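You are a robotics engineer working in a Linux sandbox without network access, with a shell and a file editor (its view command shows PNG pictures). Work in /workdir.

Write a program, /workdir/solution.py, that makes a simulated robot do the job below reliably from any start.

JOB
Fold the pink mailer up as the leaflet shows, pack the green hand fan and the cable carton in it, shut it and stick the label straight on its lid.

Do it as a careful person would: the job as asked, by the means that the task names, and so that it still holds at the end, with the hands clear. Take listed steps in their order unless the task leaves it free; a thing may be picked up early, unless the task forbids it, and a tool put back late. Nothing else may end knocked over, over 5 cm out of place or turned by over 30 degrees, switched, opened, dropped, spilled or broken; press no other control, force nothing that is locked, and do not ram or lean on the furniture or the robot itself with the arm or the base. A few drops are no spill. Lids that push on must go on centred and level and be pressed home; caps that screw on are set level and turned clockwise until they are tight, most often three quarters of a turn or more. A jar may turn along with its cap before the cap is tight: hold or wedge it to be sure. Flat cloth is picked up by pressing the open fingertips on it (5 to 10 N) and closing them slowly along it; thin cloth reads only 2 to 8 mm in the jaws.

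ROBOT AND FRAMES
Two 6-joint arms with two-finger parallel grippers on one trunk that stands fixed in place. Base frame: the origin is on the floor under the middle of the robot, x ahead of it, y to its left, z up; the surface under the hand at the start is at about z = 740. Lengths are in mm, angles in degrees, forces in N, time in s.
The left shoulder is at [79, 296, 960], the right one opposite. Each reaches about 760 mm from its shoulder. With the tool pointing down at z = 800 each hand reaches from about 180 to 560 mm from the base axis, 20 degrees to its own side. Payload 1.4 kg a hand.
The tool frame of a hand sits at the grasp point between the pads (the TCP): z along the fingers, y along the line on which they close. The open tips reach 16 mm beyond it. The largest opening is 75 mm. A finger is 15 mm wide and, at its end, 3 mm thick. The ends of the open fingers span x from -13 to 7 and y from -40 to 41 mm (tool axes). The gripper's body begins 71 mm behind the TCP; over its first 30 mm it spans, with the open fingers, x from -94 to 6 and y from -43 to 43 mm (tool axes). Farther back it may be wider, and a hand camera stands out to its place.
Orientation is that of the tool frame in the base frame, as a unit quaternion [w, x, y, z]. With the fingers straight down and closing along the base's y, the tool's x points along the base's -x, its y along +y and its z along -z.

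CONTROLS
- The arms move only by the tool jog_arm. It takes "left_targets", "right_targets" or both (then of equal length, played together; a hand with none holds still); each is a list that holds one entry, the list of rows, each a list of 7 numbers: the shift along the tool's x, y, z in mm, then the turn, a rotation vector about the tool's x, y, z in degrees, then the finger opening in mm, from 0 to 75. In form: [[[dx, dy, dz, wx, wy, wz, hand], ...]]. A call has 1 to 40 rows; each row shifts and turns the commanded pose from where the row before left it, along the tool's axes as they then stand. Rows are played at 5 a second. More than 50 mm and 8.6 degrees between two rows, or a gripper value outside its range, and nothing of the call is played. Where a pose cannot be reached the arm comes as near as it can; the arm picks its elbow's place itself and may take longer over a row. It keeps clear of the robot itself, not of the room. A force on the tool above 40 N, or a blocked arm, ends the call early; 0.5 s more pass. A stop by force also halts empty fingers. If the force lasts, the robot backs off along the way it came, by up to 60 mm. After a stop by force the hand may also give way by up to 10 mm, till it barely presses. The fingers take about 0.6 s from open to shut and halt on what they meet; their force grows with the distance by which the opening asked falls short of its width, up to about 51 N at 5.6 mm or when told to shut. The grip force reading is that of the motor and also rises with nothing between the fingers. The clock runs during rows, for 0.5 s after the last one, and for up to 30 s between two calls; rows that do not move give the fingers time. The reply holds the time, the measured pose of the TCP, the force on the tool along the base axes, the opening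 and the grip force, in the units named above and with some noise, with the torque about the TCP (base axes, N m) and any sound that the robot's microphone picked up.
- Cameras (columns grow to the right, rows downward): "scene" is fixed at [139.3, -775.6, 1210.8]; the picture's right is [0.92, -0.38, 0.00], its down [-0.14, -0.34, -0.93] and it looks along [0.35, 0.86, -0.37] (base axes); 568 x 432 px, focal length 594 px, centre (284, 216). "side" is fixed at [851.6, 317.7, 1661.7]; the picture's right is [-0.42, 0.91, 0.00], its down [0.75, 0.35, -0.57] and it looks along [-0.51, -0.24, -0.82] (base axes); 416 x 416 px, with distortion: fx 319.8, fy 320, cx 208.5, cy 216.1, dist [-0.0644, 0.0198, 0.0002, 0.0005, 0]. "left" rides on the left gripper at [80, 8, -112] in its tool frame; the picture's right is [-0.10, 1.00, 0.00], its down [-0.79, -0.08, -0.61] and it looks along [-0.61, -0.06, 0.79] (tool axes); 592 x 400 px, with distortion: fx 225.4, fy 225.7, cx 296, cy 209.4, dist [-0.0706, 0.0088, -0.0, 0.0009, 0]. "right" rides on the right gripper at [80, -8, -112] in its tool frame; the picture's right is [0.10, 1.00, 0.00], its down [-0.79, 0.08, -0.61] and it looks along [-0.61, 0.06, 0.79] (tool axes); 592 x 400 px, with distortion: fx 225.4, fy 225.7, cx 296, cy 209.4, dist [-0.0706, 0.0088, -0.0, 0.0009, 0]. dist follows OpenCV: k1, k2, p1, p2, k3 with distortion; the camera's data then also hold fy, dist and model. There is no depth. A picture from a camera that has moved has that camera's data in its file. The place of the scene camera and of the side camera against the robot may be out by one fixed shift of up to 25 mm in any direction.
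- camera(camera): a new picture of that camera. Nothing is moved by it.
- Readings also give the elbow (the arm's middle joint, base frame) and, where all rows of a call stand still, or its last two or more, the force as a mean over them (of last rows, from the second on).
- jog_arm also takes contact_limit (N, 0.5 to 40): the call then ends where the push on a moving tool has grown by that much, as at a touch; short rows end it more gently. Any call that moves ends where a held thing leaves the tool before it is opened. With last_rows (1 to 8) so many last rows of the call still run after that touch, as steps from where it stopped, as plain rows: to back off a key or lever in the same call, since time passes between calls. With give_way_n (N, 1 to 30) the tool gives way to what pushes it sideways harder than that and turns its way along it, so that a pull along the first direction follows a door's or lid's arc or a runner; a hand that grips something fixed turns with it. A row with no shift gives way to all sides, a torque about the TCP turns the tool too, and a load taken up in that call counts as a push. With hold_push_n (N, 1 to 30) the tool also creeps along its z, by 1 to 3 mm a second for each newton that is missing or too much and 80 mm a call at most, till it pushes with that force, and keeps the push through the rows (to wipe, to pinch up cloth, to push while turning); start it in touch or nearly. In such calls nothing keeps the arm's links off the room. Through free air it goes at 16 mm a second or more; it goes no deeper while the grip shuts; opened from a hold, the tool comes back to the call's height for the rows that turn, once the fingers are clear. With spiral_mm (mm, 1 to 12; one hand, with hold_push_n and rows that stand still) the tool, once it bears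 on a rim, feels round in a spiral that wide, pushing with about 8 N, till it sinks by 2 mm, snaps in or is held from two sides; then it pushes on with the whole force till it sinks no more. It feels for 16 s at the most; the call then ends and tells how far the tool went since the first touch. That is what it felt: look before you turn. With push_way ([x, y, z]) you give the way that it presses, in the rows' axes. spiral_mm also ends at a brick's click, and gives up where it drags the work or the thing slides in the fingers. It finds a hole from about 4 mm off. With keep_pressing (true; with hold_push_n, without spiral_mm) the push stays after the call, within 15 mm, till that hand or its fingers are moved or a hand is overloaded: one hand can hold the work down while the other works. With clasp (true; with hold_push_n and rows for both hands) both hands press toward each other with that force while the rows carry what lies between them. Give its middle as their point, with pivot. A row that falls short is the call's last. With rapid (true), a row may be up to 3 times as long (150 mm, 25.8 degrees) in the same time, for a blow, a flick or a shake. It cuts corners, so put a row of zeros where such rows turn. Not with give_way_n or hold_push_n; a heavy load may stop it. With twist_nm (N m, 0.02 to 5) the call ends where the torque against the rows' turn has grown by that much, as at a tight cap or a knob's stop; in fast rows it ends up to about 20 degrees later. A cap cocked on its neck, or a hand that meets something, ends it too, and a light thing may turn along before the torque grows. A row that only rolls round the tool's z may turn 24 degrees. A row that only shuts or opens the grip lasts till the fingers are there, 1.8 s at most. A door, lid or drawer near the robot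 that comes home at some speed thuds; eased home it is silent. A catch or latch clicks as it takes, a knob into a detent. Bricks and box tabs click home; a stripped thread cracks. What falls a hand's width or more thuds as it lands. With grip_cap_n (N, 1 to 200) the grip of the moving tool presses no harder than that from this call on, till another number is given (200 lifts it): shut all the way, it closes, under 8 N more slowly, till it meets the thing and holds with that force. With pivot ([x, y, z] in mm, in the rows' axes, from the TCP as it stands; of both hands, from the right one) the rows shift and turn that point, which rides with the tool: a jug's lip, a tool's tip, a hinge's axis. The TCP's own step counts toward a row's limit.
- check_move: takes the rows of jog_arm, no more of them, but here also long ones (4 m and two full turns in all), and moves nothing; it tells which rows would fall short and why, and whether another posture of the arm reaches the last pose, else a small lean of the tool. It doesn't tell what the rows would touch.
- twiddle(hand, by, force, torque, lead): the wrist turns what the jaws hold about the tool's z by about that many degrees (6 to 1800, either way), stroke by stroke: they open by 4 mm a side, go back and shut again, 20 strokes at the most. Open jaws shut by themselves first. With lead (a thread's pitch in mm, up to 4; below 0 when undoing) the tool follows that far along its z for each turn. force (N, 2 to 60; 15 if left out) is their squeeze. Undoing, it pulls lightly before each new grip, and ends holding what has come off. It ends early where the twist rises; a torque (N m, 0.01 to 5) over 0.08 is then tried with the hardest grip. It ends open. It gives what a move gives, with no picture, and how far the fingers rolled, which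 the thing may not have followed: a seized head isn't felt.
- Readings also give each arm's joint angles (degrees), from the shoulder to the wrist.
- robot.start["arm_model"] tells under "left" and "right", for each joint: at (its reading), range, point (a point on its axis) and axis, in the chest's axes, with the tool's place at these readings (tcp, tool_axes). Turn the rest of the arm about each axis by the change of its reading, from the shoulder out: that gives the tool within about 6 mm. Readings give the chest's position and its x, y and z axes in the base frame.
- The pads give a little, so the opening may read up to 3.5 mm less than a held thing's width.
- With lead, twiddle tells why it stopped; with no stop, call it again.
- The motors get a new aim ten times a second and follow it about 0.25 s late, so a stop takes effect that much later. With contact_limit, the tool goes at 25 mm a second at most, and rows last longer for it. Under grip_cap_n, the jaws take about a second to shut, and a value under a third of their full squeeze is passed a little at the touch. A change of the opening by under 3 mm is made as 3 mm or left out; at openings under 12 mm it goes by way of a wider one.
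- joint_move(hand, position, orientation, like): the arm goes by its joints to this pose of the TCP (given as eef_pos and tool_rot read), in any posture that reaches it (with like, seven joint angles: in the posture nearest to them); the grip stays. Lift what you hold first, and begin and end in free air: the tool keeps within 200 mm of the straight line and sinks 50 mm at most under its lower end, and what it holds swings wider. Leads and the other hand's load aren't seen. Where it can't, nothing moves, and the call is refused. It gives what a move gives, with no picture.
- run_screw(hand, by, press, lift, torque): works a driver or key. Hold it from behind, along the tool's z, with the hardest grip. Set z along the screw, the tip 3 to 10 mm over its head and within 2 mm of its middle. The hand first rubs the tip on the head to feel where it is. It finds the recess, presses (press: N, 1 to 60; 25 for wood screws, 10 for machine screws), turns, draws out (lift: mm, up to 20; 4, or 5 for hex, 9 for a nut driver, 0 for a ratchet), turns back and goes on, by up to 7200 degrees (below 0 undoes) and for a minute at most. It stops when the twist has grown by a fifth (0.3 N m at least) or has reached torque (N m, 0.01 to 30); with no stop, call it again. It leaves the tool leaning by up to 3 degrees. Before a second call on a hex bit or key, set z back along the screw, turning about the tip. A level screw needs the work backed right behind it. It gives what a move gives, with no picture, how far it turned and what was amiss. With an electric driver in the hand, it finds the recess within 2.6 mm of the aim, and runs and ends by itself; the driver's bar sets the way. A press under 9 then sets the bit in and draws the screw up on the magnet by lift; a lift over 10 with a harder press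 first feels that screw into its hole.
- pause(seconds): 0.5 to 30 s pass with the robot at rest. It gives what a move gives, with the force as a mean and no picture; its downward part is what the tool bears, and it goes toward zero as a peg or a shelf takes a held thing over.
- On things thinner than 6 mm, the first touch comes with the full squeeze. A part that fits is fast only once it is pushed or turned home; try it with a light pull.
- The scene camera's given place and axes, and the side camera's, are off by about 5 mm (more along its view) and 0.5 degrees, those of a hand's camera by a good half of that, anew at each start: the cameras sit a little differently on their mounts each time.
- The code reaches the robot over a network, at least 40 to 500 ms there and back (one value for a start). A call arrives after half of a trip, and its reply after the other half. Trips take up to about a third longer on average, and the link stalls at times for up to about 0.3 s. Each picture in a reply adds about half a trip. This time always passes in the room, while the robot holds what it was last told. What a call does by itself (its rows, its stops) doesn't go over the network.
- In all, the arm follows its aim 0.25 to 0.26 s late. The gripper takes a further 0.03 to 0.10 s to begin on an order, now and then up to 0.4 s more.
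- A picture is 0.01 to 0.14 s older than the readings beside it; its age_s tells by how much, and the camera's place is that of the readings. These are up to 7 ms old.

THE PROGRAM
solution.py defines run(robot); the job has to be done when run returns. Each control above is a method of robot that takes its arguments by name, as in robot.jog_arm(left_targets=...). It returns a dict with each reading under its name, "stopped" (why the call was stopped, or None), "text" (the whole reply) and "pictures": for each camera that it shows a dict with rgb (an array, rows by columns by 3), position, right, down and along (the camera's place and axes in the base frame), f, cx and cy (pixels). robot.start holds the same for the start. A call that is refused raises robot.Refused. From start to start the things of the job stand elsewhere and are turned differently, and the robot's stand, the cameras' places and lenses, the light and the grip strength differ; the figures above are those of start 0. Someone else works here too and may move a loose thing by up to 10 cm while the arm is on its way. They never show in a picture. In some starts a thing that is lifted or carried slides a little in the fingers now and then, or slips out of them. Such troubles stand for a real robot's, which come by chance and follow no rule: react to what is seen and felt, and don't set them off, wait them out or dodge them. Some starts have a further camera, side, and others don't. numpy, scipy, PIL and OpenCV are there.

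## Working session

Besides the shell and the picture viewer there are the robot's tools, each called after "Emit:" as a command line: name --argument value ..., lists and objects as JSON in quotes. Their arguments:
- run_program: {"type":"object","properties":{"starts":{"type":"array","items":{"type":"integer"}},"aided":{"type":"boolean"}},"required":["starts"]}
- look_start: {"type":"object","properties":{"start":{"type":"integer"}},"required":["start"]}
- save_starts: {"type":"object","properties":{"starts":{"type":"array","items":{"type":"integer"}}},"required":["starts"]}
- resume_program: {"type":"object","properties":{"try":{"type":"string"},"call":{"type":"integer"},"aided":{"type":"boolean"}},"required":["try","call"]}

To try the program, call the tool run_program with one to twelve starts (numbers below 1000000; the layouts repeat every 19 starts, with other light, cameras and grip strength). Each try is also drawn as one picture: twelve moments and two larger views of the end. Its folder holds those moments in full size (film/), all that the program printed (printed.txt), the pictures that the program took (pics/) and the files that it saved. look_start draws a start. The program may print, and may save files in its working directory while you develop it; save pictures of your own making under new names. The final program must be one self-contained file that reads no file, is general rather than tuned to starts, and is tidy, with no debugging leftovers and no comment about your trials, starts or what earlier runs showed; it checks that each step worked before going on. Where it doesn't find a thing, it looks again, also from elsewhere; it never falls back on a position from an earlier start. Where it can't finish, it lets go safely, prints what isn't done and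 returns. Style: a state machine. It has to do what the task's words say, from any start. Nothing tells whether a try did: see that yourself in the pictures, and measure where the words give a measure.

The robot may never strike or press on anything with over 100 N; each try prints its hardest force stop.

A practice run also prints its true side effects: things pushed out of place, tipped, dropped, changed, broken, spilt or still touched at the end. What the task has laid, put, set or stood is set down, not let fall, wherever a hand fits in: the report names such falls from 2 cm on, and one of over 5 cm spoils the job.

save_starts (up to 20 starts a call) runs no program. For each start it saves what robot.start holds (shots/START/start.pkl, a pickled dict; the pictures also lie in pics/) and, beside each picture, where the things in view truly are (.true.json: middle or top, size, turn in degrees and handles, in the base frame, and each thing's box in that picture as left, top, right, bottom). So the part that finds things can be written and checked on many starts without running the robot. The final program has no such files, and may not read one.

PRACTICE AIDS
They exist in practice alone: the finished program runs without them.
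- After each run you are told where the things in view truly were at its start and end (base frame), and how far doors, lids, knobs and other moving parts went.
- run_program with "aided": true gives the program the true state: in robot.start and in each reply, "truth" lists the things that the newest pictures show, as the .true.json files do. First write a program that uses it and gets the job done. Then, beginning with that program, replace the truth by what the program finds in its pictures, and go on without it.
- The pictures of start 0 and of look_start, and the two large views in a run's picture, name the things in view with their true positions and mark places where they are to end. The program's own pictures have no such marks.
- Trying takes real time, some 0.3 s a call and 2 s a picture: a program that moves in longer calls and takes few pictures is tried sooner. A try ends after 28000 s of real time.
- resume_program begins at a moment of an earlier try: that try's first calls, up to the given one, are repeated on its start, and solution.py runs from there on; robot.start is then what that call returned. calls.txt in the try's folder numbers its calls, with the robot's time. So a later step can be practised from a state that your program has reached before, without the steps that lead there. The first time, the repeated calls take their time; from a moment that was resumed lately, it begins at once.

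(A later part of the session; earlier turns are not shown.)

```bash
cd /workdir && cat p/j_job.py p/x_dev.py p/y_exp.py
```

```text
# ---------------------------------------------------------------- the job

def sided(hand, w):
    return w if hand == 'left' else w.mirrored()


class Job:
    def __init__(self, robot):
        self.robot = robot
        self.tracker = Tracker(robot.start)
        self.arms = Arms(robot, self.tracker)
        self.holding = dict.fromkeys(HANDS)
        self.others = []
        self.things = {}

    @property
    def box(self):
        return self.tracker.box()

    def angle(self, hinge):
        return self.tracker.angles()[hinge]

    def obstacles(self):
        goods = [b for name, T in self.things.items() for b in GOODS[name].blocks(T)]
        return FURNITURE + self.others + goods + mailer_blocks(self.box, self.tracker.angles())

    def placed(self, hand, w):
        """A way of the left hand in the mailer's frame, as it is for this hand in the room."""
        return sided(hand, w).moved(self.box)

    def goto(self, hand, w):
        self.arms.travel(hand, self.placed(hand, w), self.obstacles())

    def do(self, hand, ways, step=12., **options):
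        self.arms.follow({hand: [self.placed(hand, w) for w in ways]}, step, **options)

    def steer(self, hand, ways, lead=np.zeros(3)):
        """Go through ways one by one, each led by as much as the loaded arm has lagged before."""
        for w in ways:
            w = self.placed(hand, w)
            self.arms.follow({hand: [w.moved(shift(*lead))]}, 8)
            lag = apply(w.pose, TIP) - apply(self.arms.where(hand), TIP)
            lead = np.clip(lead + .7 * lag, -25, 25)
            self.peek(hand, f'lag {lag}', 'lid tuck')  # dev
        return lead

    def hold(self, hand, w):
        """Press the mailer down; a way with open fingers first shuts them on a wall."""
        if self.holding[hand] is w:
            return
        self.let_go(hand)
        if w.grip:
            self.goto(hand, Way(shift(z=62) @ w.pose, w.grip))
            self.do(hand, [Way(w.pose, w.grip)] + [Way(w.pose)] * 7 + [w.gripping(0)], 10, grip_cap_n=30)
        else:
            self.goto(hand, Way(shift(z=25) @ w.pose))
            self.look(hand)
            self.do(hand, [Way(shift(z=-1) @ w.pose), w], 10)
        self.holding[hand] = w
        self.show(hand, 'hold', '')  # dev

    def let_go(self, hand):
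        if self.holding[hand] is not None:
            here = Way(self.arms.where(hand))
            if self.holding[hand].grip:
                wide = here.gripping(self.holding[hand].grip - 4)
                self.arms.follow({hand: [here, wide, wide, wide, wide.moved(shift(z=65))]}, grip_cap_n=200)
            else:
                self.arms.follow({hand: [here, here.moved(shift(z=30))]})
            self.holding[hand] = None

    def calibrate(self):
        tracker, start = self.tracker, self.robot.start
        for hand in HANDS:
            pic, reading = start['pictures'][hand], read_pose(start, hand)
            found = find_blank(pic, tracker.camera(hand, reading))
            if hand == 'left':
                for i, spread in enumerate((30, 30, 5)):
                    tracker.loosen(tracker.BOX.start + i, spread, found[i])
            tracker.update(hand, reading, 75, pic, (16, 12, 8, 5, 3, 3), found)
        self.bias = tracker.x[42:45] - np.array(self.robot.tbox)[[0, 1, 3]]; self.bias[2] = 0  # dev
        for w in (way((0, 150, 110), lean(90, 40, 180), 75), way((40, 170, 90), lean(0, 5, 100), 75),
                  way((-30, 110, 90), lean(90, 10, 140), 75)):
            for hand in HANDS:
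                self.goto(hand, w)
                self.look(hand)

    def ease(self, hand, ways):
        """The least room, in degrees to a joint's end or in mm to the surroundings, along ways in the room."""
        Q = np.array([ik(hand, w.pose) for w in ways])
        gaps = clearances(*arm_balls(hand, Q, max(w.grip for w in ways)), FURNITURE[1:] + self.others)
        return min(joint_margin(Q).min(), gaps.min())

    def drag(self, goal, spots):
        """Slide the mailer toward a pose, clamped between two fingertips."""
        path = [blend(self.box, goal, t) for t in np.linspace(0, 1, 7)]

        def best(hand, spot):
            options = [sided(hand, at_edge(spot, camera, 3.5)) for camera in (180, 205, 230, 255)]
            return max(((self.ease(hand, [w.moved(T) for T in path]), w) for w in options), key=lambda o: o[0])

        plans = [{h: best(h, spot) for h in HANDS} for spot in spots]
        plan = max(plans, key=lambda p: min(20, *(ease for ease, _ in p.values())))
        print('ease', [[round(e) for e, _ in p.values()] for p in plans])  # dev
        fingers = {h: w for h, (_, w) in plan.items()}

        def off(hand, out, up):
            return Way(self.box @ shift(0, out * SIDE[hand], up) @ fingers[hand].pose)

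        for hand in HANDS:
            self.let_go(hand)
            self.arms.travel(hand, off(hand, 10, 30), self.obstacles())
            self.look(hand)
        path = [blend(self.box, goal, t) for t in np.linspace(0, 1, 7)]
        ways = {h: [off(h, 9, 8), off(h, 8, -3), w.moved(path[0])] for h, w in fingers.items()}
        self.arms.follow(ways, 8)
        self.arms.follow({h: [w.moved(T) for T in path] for h, w in fingers.items()}, 12)
        lead = dict.fromkeys(HANDS, np.zeros(3))
        for _ in range(4):
            lags = [(goal @ w.pose - self.arms.where(h))[:2, 3] for h, w in fingers.items()]
            print('lag', lags, self.folds(''))  # dev
            lags = [np.array([lag[0], np.mean(lags, 0)[1], 0]) for lag in lags]
            if max(map(norm, lags)) < 4:
                break
            lead = {h: lead[h] + lag for h, lag in zip(HANDS, lags)}
            self.arms.follow({h: [w.moved(shift(*lead[h]) @ goal)] for h, w in fingers.items()}, 6)
        here = {h: Way(self.arms.where(h)) for h in HANDS}
        self.arms.follow({h: [w.moved(shift(0, 8 * SIDE[h], up)) for up in (0, 35)] for h, w in here.items()})
        for hand in HANDS:
            self.look(hand)
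        self.show('left', 'drag', '')  # dev

    def edge_height(self, hand, edge):
        T = panel_poses(EYE, self.tracker.angles())[f'{hand} {edge.panel}']
        return apply(T, (edge.spot[0], edge.spot[1] * SIDE[hand], 0))[2]

    def lift_edge(self, hand, edge, enough):
        """Press a pad against a cut edge and carry the panel up by it, till the fold has taken a set."""
        for _ in range(4):
            rest = self.edge_height(hand, edge)
            rest *= rest > 4
            depth = min(rest, 9)
            self.goto(hand, Way(shift(z=28) @ edge.way(rest, 0, 10, depth).pose, 50))
            self.look(hand)
            push = edge.push * (1 - depth / 20)
            self.do(hand, [Way(shift(z=12) @ edge.way(rest, 0, 8, depth).pose, 50), edge.way(rest, 0, 5, depth),
                           edge.way(rest, push, 0, depth)], 8)
            for rise in (3, 9):
                self.do(hand, [edge.way(rest + rise, push, 0, depth)], 3)
            self.do(hand, [edge.way(rise, push * np.interp(rise, [35, 80], [1, .45]), 0, depth)
                           for rise in np.arange(rest + 11, edge.top + 1, 4)], 8)
            self.show(hand, 'lifted')  # dev
            back = [edge.way(.5 * edge.top, .4 * push, 0, depth), Way(edge.way(.35 * edge.top, 0, 14, depth).pose, 50)]
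            self.do(hand, back + [back[-1].moved(shift(z=30))])
            self.look(hand, f'{hand} {edge.panel}')
            self.show(hand, f'off {self.edge_height(hand, edge):.0f}')  # dev
            if self.edge_height(hand, edge) > enough:
                return
        raise Trouble(f'the {hand} {edge.panel} would not come up')

    def raise_wall(self, wall, top):
        """Take the wing between the pads and swing the lid up about the front wall's fold or the back wall's."""
        pinch = wing_pinch()
        low = lambda Y, z: way((205, Y, z), pinch.pose[:3, :3], 40, pad(40, 1))
        self.goto('left', low(186, 25))
        self.look('left')
        self.do('left', [low(180, 3), low(140, 3), low(128, 20)], 10)
        self.do('left', [Way(pinch.pose @ shift(y=1.5 - grip / 2), grip) for grip in (30, 20, 10)] + [pinch] * 8, grip_cap_n=9)
        self.show('left', 'pinch')  # dev
        self.do('left', [wing_pinch(**{wall: a}) for a in np.linspace(0, top / 2, 4)])
        self.show('left', 'raised')  # dev
        self.do('left', [wing_pinch(**{wall: a}) for a in np.linspace(top / 2, top, 4)])
        self.show('left', 'raised')  # dev
        back = [wing_pinch(**{wall: a}) for a in np.linspace(top, .4 * top, 5)]
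        self.do('left', back)
        wide = Way(back[-1].pose @ shift(y=15), 40)
        self.do('left', [back[-1].gripping(40), wide, wide, wide.backed(45)], grip_cap_n=200)
        self.show('left', 'open')  # dev
        if wall == 'front':
            self.arms.follow({'left': [Way(shift(y=45) @ self.arms.where('left'), 40)]})
            self.let_go('right')
        self.look('left', wall, 'lid')
        self.show('left', 'off')  # dev

    def crease_back_wall(self):
        rest = self.angle('back') + .6 * self.angle('lid')
        self.goto('left', under_lid(rest - 11, 105))
        self.look('left')
        self.do('left', [under_lid(a) for a in np.linspace(rest - 11, 135, 11)] + [on_back_wall(135, 3)], 15)
        self.show('left', 'over')  # dev
        self.do('left', [on_back_wall(148, 16)])
        self.robot.pause(seconds=6)
        self.robot.camera(camera='scene'); self.show('left', 'pressed')  # dev
        back = [under_lid(a) for a in np.linspace(135, 68, 7)]
        self.do('left', [on_back_wall(135, 3)] + back + [under_lid(68, 105)], 15)
        self.look('left', 'back', 'lid')
        self.show('left', 'off')  # dev

    def crease_front_wall(self):
        rest = self.angle('front')
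        start = on_front_wall(rest).moved(shift(x=-10))
        self.goto('left', start.moved(shift(z=20)))
        self.look('left')
        self.do('left', [start] + [on_front_wall(a, np.interp(a, [30, 60], [4.5, 3])) for a in np.linspace(rest, 135, 14)])
        self.show('left', 'over')  # dev
        self.do('left', [on_front_wall(150, 15)])
        self.robot.pause(seconds=6)
        self.robot.camera(camera='scene'); self.show('left', 'pressed')  # dev
        back = [on_front_wall(a) for a in (140, 120, 100, 80, 66)]
        self.do('left', back + [back[-1].moved(shift(z=35))])
        self.look('left', 'front')
        self.show('left', 'off')  # dev

    def fold_ear(self, hand, wall):
        wall_angle, rest = self.angle(wall), self.angle(f'{hand} {wall} ear')
        start = on_ear(wall, wall_angle, rest - 12)
        self.goto(hand, start.moved(shift(0, 25, 15)))
        self.look(hand)
        self.do(hand, [on_ear(wall, wall_angle, a) for a in np.linspace(rest - 12, 165, 15)])
        back = [on_ear(wall, wall_angle, a).moved(shift(z=30 * (wall == 'back'))) for a in (145, 125, 105, 85, 62)]
        self.do(hand, back + [back[-1].backed(50)])
        self.look(hand, f'{hand} {wall} ear', wall)
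        self.show(hand, 'off')  # dev

    def right_walls(self, hand):
        start = on_front_wall(62).moved(shift(x=-6))
        self.goto(hand, start.moved(shift(z=20)))
        self.do(hand, [start, on_front_wall(80, 1), on_front_wall(92, 1), on_front_wall(80), start, start.moved(shift(z=30))], 5)
        self.look(hand, 'front')
        self.show(hand, 'righted')  # dev
        self.goto(hand, under_lid(66, 105))
        self.look(hand)
        self.do(hand, [under_lid(a) for a in (66, 80, 88, 88, 80)] + [under_lid(76, 105)], 8)
        self.look(hand, 'back')
        self.show(hand, 'righted')  # dev

    def flatten_wing(self):
        start = on_wing(self.angle('left wing') + 14)
        self.goto('left', start)
        self.look('left')
        self.do('left', [start] + [on_wing(a) for a in (10, -10, -35)], 8)
        self.peek('left', 'flat', 'back lid Lwin')  # dev
        self.do('left', [on_wing(a) for a in (-10, 10, 25)])
        self.look('left', 'left wing')
        self.show('left', 'off')  # dev

    def roll_side(self, hand):
        self.goto(hand, FLAP_UP[0].moved(shift(z=25)))
        self.do(hand, FLAP_UP, 10)
        self.peek(hand, 'pushed')  # dev
        self.do(hand, FLAP_OVER, 8)
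        self.peek(hand, 'level')  # dev
        self.seat_tabs(hand)

    def seat_tabs(self, hand):
        self.do(hand, FLAP_IN, 5)
        for _ in range(5):
            self.do(hand, [AT_FOOT.gripping(0)] * 6, grip_cap_n=40)
            self.robot.camera(camera=hand); self.show(hand, 'shut ' + tab(self, hand), 'front back')  # dev
            if self.arms.width(hand) < 12:
                break
            self.do(hand, [AT_FOOT.gripping(self.arms.width(hand) + 5)] * 3)
        else:
            raise Trouble('the side wall is jammed')
        slack = AT_FOOT.gripping(self.arms.width(hand) + 1.3)
        self.do(hand, [slack] * 5 + [slack.pushing(3, 0, -10)] * 3, 8, grip_cap_n=200)
        self.robot.camera(camera=hand); self.show(hand, 'down ' + tab(self, hand), 'front back')  # dev
        self.do(hand, [astride(95, 16, 125, down=5)] * 2 + [astride(95, 98, 125)], 10)
        self.peek(hand, 'off')  # dev
        self.goto(hand, ON_TOP.moved(shift(z=20)))
        self.look(hand)
        self.do(hand, [ON_TOP] + [ON_TOP.pushing(0, 0, -f) for f in (8, 8, 26, 26, 26, 0)] + [ON_TOP.moved(shift(z=30))], 10)
        self.peek(hand, 'pressed')  # dev

    def pick(self, name, grasp):
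        goods, arms = GOODS[name], self.arms
        T = self.things[name]
        w = grasp.moved(T)
        arms.travel('left', w.moved(shift(z=55)), self.obstacles())
        arms.follow({'left': [w] + [w.gripping(0)] * 7}, 10, grip_cap_n=35)
        self.show('left', 'shut', '')  # dev
        del self.things[name]
        balls = goods.balls()
        arms.load['left'] = np.c_[apply(inv(grasp.pose), balls[:, :3]), balls[:, 3]]
        arms.follow({'left': [w.gripping(0).moved(shift(z=60))]})

    def put(self, name, grasp, T, height):
        goods, arms = GOODS[name], self.arms
        w = grasp.gripping(0).moved(T)
        arms.travel('left', w.moved(shift(z=height)), self.obstacles())
        self.peek('left', 'above', 'back lid')  # dev
        arms.follow({'left': [w.moved(shift(z=15)), w, w]}, 10)
        self.peek('left', 'down', 'back lid')  # dev
        arms.load['left'] = NO_LOAD
        free = w.gripping(goods.width + 9)
        arms.follow({'left': [free] * 4 + [free.moved(shift(z=height))]}, 10, grip_cap_n=200)
        self.things[name] = T
        self.peek('left', 'put', 'back lid')  # dev
        print(self.robot.thing(name))  # dev

    def pack(self, name):
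        goods = GOODS[name]
        grasp = goods.grasp(180, goods.lean)
        options = [self.things[name] @ pose(rot('z', a)) for a in ((0, 180) if name == 'carton' else (0,))]
        self.things[name] = max(options, key=lambda T: joint_margin(ik('left', T @ grasp.pose)))
        self.pick(name, grasp)
        self.put(name, grasp, self.box @ goods.packed, 95)

    def fold_wing(self, hand):
        start = behind_wing(self.angle(f'{hand} wing') - 14)
        self.goto(hand, start.moved(shift(3, 28, 5)))
        self.look(hand)
        self.do(hand, [start] + [behind_wing(a, 1.5) for a in np.linspace(5, 90, 7)])
        self.peek(hand, 'half', 'back lid Lwin Rwin')  # dev
        self.do(hand, [behind_wing(a, 1.5) for a in np.linspace(103, 176, 7)] + [behind_wing(176, 2)] * 3)
        self.peek(hand, 'flat', 'back lid Lwin Rwin')  # dev
        self.do(hand, [behind_wing(a) for a in (160, 140, 120, 105, 90, 75, 62)] + [behind_wing(62).backed(40)])
        self.look(hand, f'{hand} wing')
        self.show(hand, 'off', 'back lid Lwin Rwin')  # dev

    def bend_tuck(self):
        self.goto('left', tuck_pinch(0, 40).moved(shift(y=100)))
        self.look('left', 'lid')
        self.do('left', [tuck_pinch(0, 40)] + [tuck_pinch(0)] * 7, grip_cap_n=20)
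        self.do('left', [tuck_pinch(a) for a in np.linspace(0, 80, 7)])
        self.peek('left', 'bent', 'back lid tuck')  # dev
        wide = tuck_pinch(40, 36)
        self.do('left', [tuck_pinch(60), tuck_pinch(40), wide, wide, wide.backed(50)], grip_cap_n=200)
        self.look('left', 'tuck')
        self.show('left', 'off', 'back lid tuck')  # dev

    def shut_lid(self):
        self.goto('left', TUCK_OVER[0].moved(shift(x=6, z=10)))
        self.do('left', TUCK_OVER + toward(TUCK_OVER[-1], LID_DOWN[0], 8), 8)
        lead = self.steer('left', LID_DOWN + LID_DOWN[-1:])
        if not DRY and self.robot.ang['lid'] < 57: raise Trouble('tuck out')  # dev
        self.do('left', toward(LID_DOWN[-1].moved(shift(*lead)), LID_HOME[0], 7), 8)
        self.peek('left', 'open', 'back lid tuck')  # dev
        self.do('left', LID_HOME[1:], 8)
        self.peek('left', 'home', 'back lid tuck')  # dev
        self.do('left', [on_lid(90, 24, 0), on_lid(90, 24, 0).moved(shift(x=-5, z=60))], 8)
        self.look('left', 'lid')
        self.show('left', 'off', 'back lid tuck Lwin Rwin')  # dev

# ================================================================ development only
import pickle, glob, copy, os, traceback
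np.set_printoptions(suppress=True, precision=1, linewidth=200)
SHORT = {h: (h[0].upper() + {'front ear': 'fe', 'back ear': 'be'}.get(h.split(' ', 1)[1], h.split()[-1][:3]) if ' ' in h else h) for h in HINGES}
LONG = {v: k for k, v in SHORT.items()}


def truth_of(reply):
    out = {}
    for t in reply.get('truth', []):
        n = t['name'].replace('pink mailer ', '')
        for a, b in ((' wall top', ' top'), (' lid wing', ' wing'), (' wall', ''), (' flap', ''), ('pink mailer', 'box'), ('green hand ', ''), ('cable ', '')):
            n = n.replace(a, b)
        out[n] = t
    return out


class Spy:
    def __init__(s, robot):
        s.robot, s.start, s.Refused, s.n, s.log, s.ang, s.seen, s.tbox, s.things, s.job, s.snaps = robot, robot.start, getattr(robot, 'Refused', Exception), 0, [], dict(FLAT), set(), None, {}, None, {}
        s.note(robot.start)
        if RESUME: s.start = dict(s.start, pictures=pickle.load(open('/workdir/shots/2/start.pkl', 'rb'))['pictures'])

    def note(s, r):
        tr = truth_of(r); s.seen = set(tr); s.things.update(tr)
        s.ang = {k: tr[k]['now'] if k in tr and 'now' in tr[k] else s.ang[k] for k in HINGES}
        if 'box' in tr: s.tbox = [*tr['box']['centre'], wrap(tr['box']['yaw'] + 90), tr['box']['tilt']]

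    def thing(s, n):
        t = s.things[n]; B = on_table(*np.array(s.tbox)[[0, 1, 3]]); return n + ('' if n in s.seen else '?'), apply(inv(B), t['centre']).round(), round(wrap(t['yaw'] - s.tbox[3])), t['tilt']

    def __getattr__(s, name):
        def call(**kw):
            r = getattr(s.robot, name)(**kw); s.n += 1; s.note(r); j = s.job
            ex = [x for x in r['text'].split('\n') if x and not x.startswith(('left_', 'right_', 'time', 'chest', 'stops so', 'left joints', 'right joints'))]
            if ex and name != 'camera': print('  NOTE', s.n, ex)
            s.log.append(dict(n=s.n, call=name, kw=kw if name == 'camera' else None, r=r, ang=s.ang, seen=s.seen, tbox=s.tbox, x=j.tracker.x.copy(), P=j.tracker.P.astype(np.float64) if name == 'camera' else None, aim=dict(j.arms.aim), rows=kw, arms=j.arms.reply if name == 'camera' else None))
            if name == 'camera': s.log[-1]['arms'] = {k: v for k, v in j.arms.reply.items() if k != 'pictures'}
            return r
        return call


class Dev(Job):
    def snapshot(s, tag=''):
        spy = s.robot; skip = ('robot', 'tracker', 'arms')
        plain = lambda o: {k: ({a: b for a, b in v.items() if a != 'pictures'} if k == 'reply' else v) for k, v in o.__dict__.items() if k not in skip}
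        spy.snaps[spy.n] = freeze(copy.deepcopy(dict(job=plain(s), tracker=plain(s.tracker), arms=plain(s.arms), spy={k: getattr(spy, k) for k in ('n', 'ang', 'tbox', 'things')})))
        if tag: print(f'== {tag} @{spy.n} t={s.arms.reply["time_s"]:.0f}', s.folds())

    def restore(s, run, n):
        d = thaw(pickle.load(open(glob.glob(f'/workdir/runs/{run}_*')[0] + '/snaps.pkl', 'rb'))[n])
        s.__dict__.update(d['job']); s.tracker.__dict__.update(d['tracker']); s.arms.__dict__.update(d['arms']); s.robot.__dict__.update(d['spy'])

    def know(s):
        th = s.robot.things
        for n in ('fan', 'carton'): s.things[n] = on_table(*(np.array(th[n]['centre'][:2]) + s.bias[:2]), th[n]['yaw'] + 90 * (n == 'fan'))
        L = on_table(*(np.array(th['label']['centre'][:2]) + s.bias[:2]), th['label']['yaw'] + 90); s.label = L @ shift(z=75)
        s.others = [block(L, (-28, -62, 0), (95, 62, 76))]

    def folds(s, names=None):
        spy = s.robot; names = [LONG[k] for k in names.split() if k != 'box'] if names is not None else [k for k in HINGES if abs(spy.ang[k]) > 2.5]
        return ' '.join(f"{SHORT[k]}={spy.ang[k]:.0f}{'' if k in spy.seen else '?'}" for k in names) + f" box{[round(v) for v in spy.tbox] if spy.tbox else ''}"

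    def show(s, hand, tag='', names=None):
        a = s.arms; B = inv(s.box); p = apply(B @ a.where(hand), TIP); e = p - apply(B @ s.tracker.true_pose(hand, a.aim[hand]), TIP); r = lambda v: np.round(v).astype(int)
        print(f"#{s.robot.n} {tag} {hand[0]}{r(p)} e{r(e)} F{r(a.reply[hand + '_ft_force'])} w{a.width(hand):.0f}", s.folds(names)); s.snapshot()

    def peek(s, hand, tag='', names=None):
        spy = s.robot; seen = set()
        for cam in (hand, OTHER[hand], 'side', 'scene')[:2 if QUICK else 4]: spy.camera(camera=cam); seen |= spy.seen
        spy.seen = seen; H = hand[0].upper(); s.show(hand, tag, names or f'front back {H}fe {H}be {H}win {H}out {H}top {H}inn')

    def look(s, hand, *need):
        "truth-assisted"
        spy, t = s.robot, s.tracker; pic = spy.camera(camera=hand)['pictures'][hand]
        for cam in ('scene', 'side'):
            if {'box', *need} - spy.seen: seen = spy.seen; spy.camera(camera=cam); spy.seen |= seen
        for k in HINGES: t.loosen(t.index(k), .4 if k in spy.seen else 5, spy.ang[k])
        tb = np.array(spy.tbox)[[0, 1, 3]] + s.bias; moved = np.abs(tb - t.x[42:45]) > [2.5, 2.5, 1.2]
        for k in range(3): t.loosen(42 + k, [1., 1., .4][k], tb[k] if moved.any() else None) if moved.any() else None
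        t.P[42:45, 42:45] += np.diag([.5, .5, .2]) ** 2
        t.update(hand, s.arms.reading(hand), s.arms.width(hand), pic)
        for k in HINGES: t.x[t.index(k)] = spy.ang[k]


TUPLES = {c.__name__: c for c in (Way, Block)}
def freeze(o):
    if type(o).__name__ in TUPLES: return {'__t': type(o).__name__, 'v': freeze(list(o))}
    if isinstance(o, dict): return {k: freeze(v) for k, v in o.items()}
    return [freeze(v) for v in o] if isinstance(o, list) else o
def thaw(o):
    if isinstance(o, dict): return TUPLES[o['__t']](*thaw(o['v'])) if '__t' in o else {k: thaw(v) for k, v in o.items()}
    return [thaw(v) for v in o] if isinstance(o, list) else o


def run(robot):
    spy = Spy(robot); j = spy.job = Dev(spy)
    if RESUME: j.restore(*RESUME); j.holding = {h: w and next(v for k, v in globals().items() if k.startswith('HOLD_') and norm(v.point - w.point) < 15) for h, w in j.holding.items()}
    try: experiment(j)
    except Trouble as e: print('TROUBLE', spy.n, e, [f.name for f in traceback.extract_tb(e.__traceback__)][1:])
    finally:
        if not DRY: j.snapshot('end'); pickle.dump(spy.log, open('log.pkl', 'wb')); pickle.dump(spy.snaps, open('snaps.pkl', 'wb'))
DRY = QUICK = False


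def tab(j, h):
    o, t, i = [j.robot.ang[f'{h} {k}'] for k in ('outer', 'top', 'inner')]
    return 'Y%.2f Z%.2f w%.1f g%.1f' % (113.3 + 75 * cosd(o) + 7 * cosd(o + t) + 74.7 * cosd(o + t + i), 1.5 + 75 * sind(o) + 7 * sind(o + t) + 74.7 * sind(o + t + i), j.arms.width(h), j.arms.reply[h + '_grasp_force'])
RESUME=('083',334)
def lab(j,tag):
    j.peek('right',tag,'lid'); t=j.robot.things['label']; print('   ',{k:t[k] for k in t if k not in('name','box')})
def experiment(j):
    j.things={}; L=j.label; a=j.arms
    P=lambda *k,**kw: label_pinch(*k,**kw).moved(L)
    a.travel('right',P(32,0,40).moved(L@shift(x=-32)@inv(L)),j.obstacles()); lab(j,'before')
    a.follow({'right':[P(32,0,40)]},8); lab(j,'at')
    a.follow({'right':[P(32,0,g) for g in (30,20,10)]+[P(32)]*6},8,grip_cap_n=20); lab(j,'shut')
    a.follow({'right':[P(32).moved(shift(z=20))]},4); lab(j,'up20')
    a.follow({'right':[P(32).moved(shift(-5,0,60))]},6); lab(j,'up60')
    a.follow({'right':[P(32).moved(shift(-5,0,110))]},6); lab(j,'up110')
    w=label_pinch(32).moved(j.box@shift(0,0,150)); a.travel('right',w,j.obstacles()); lab(j,'over')
```

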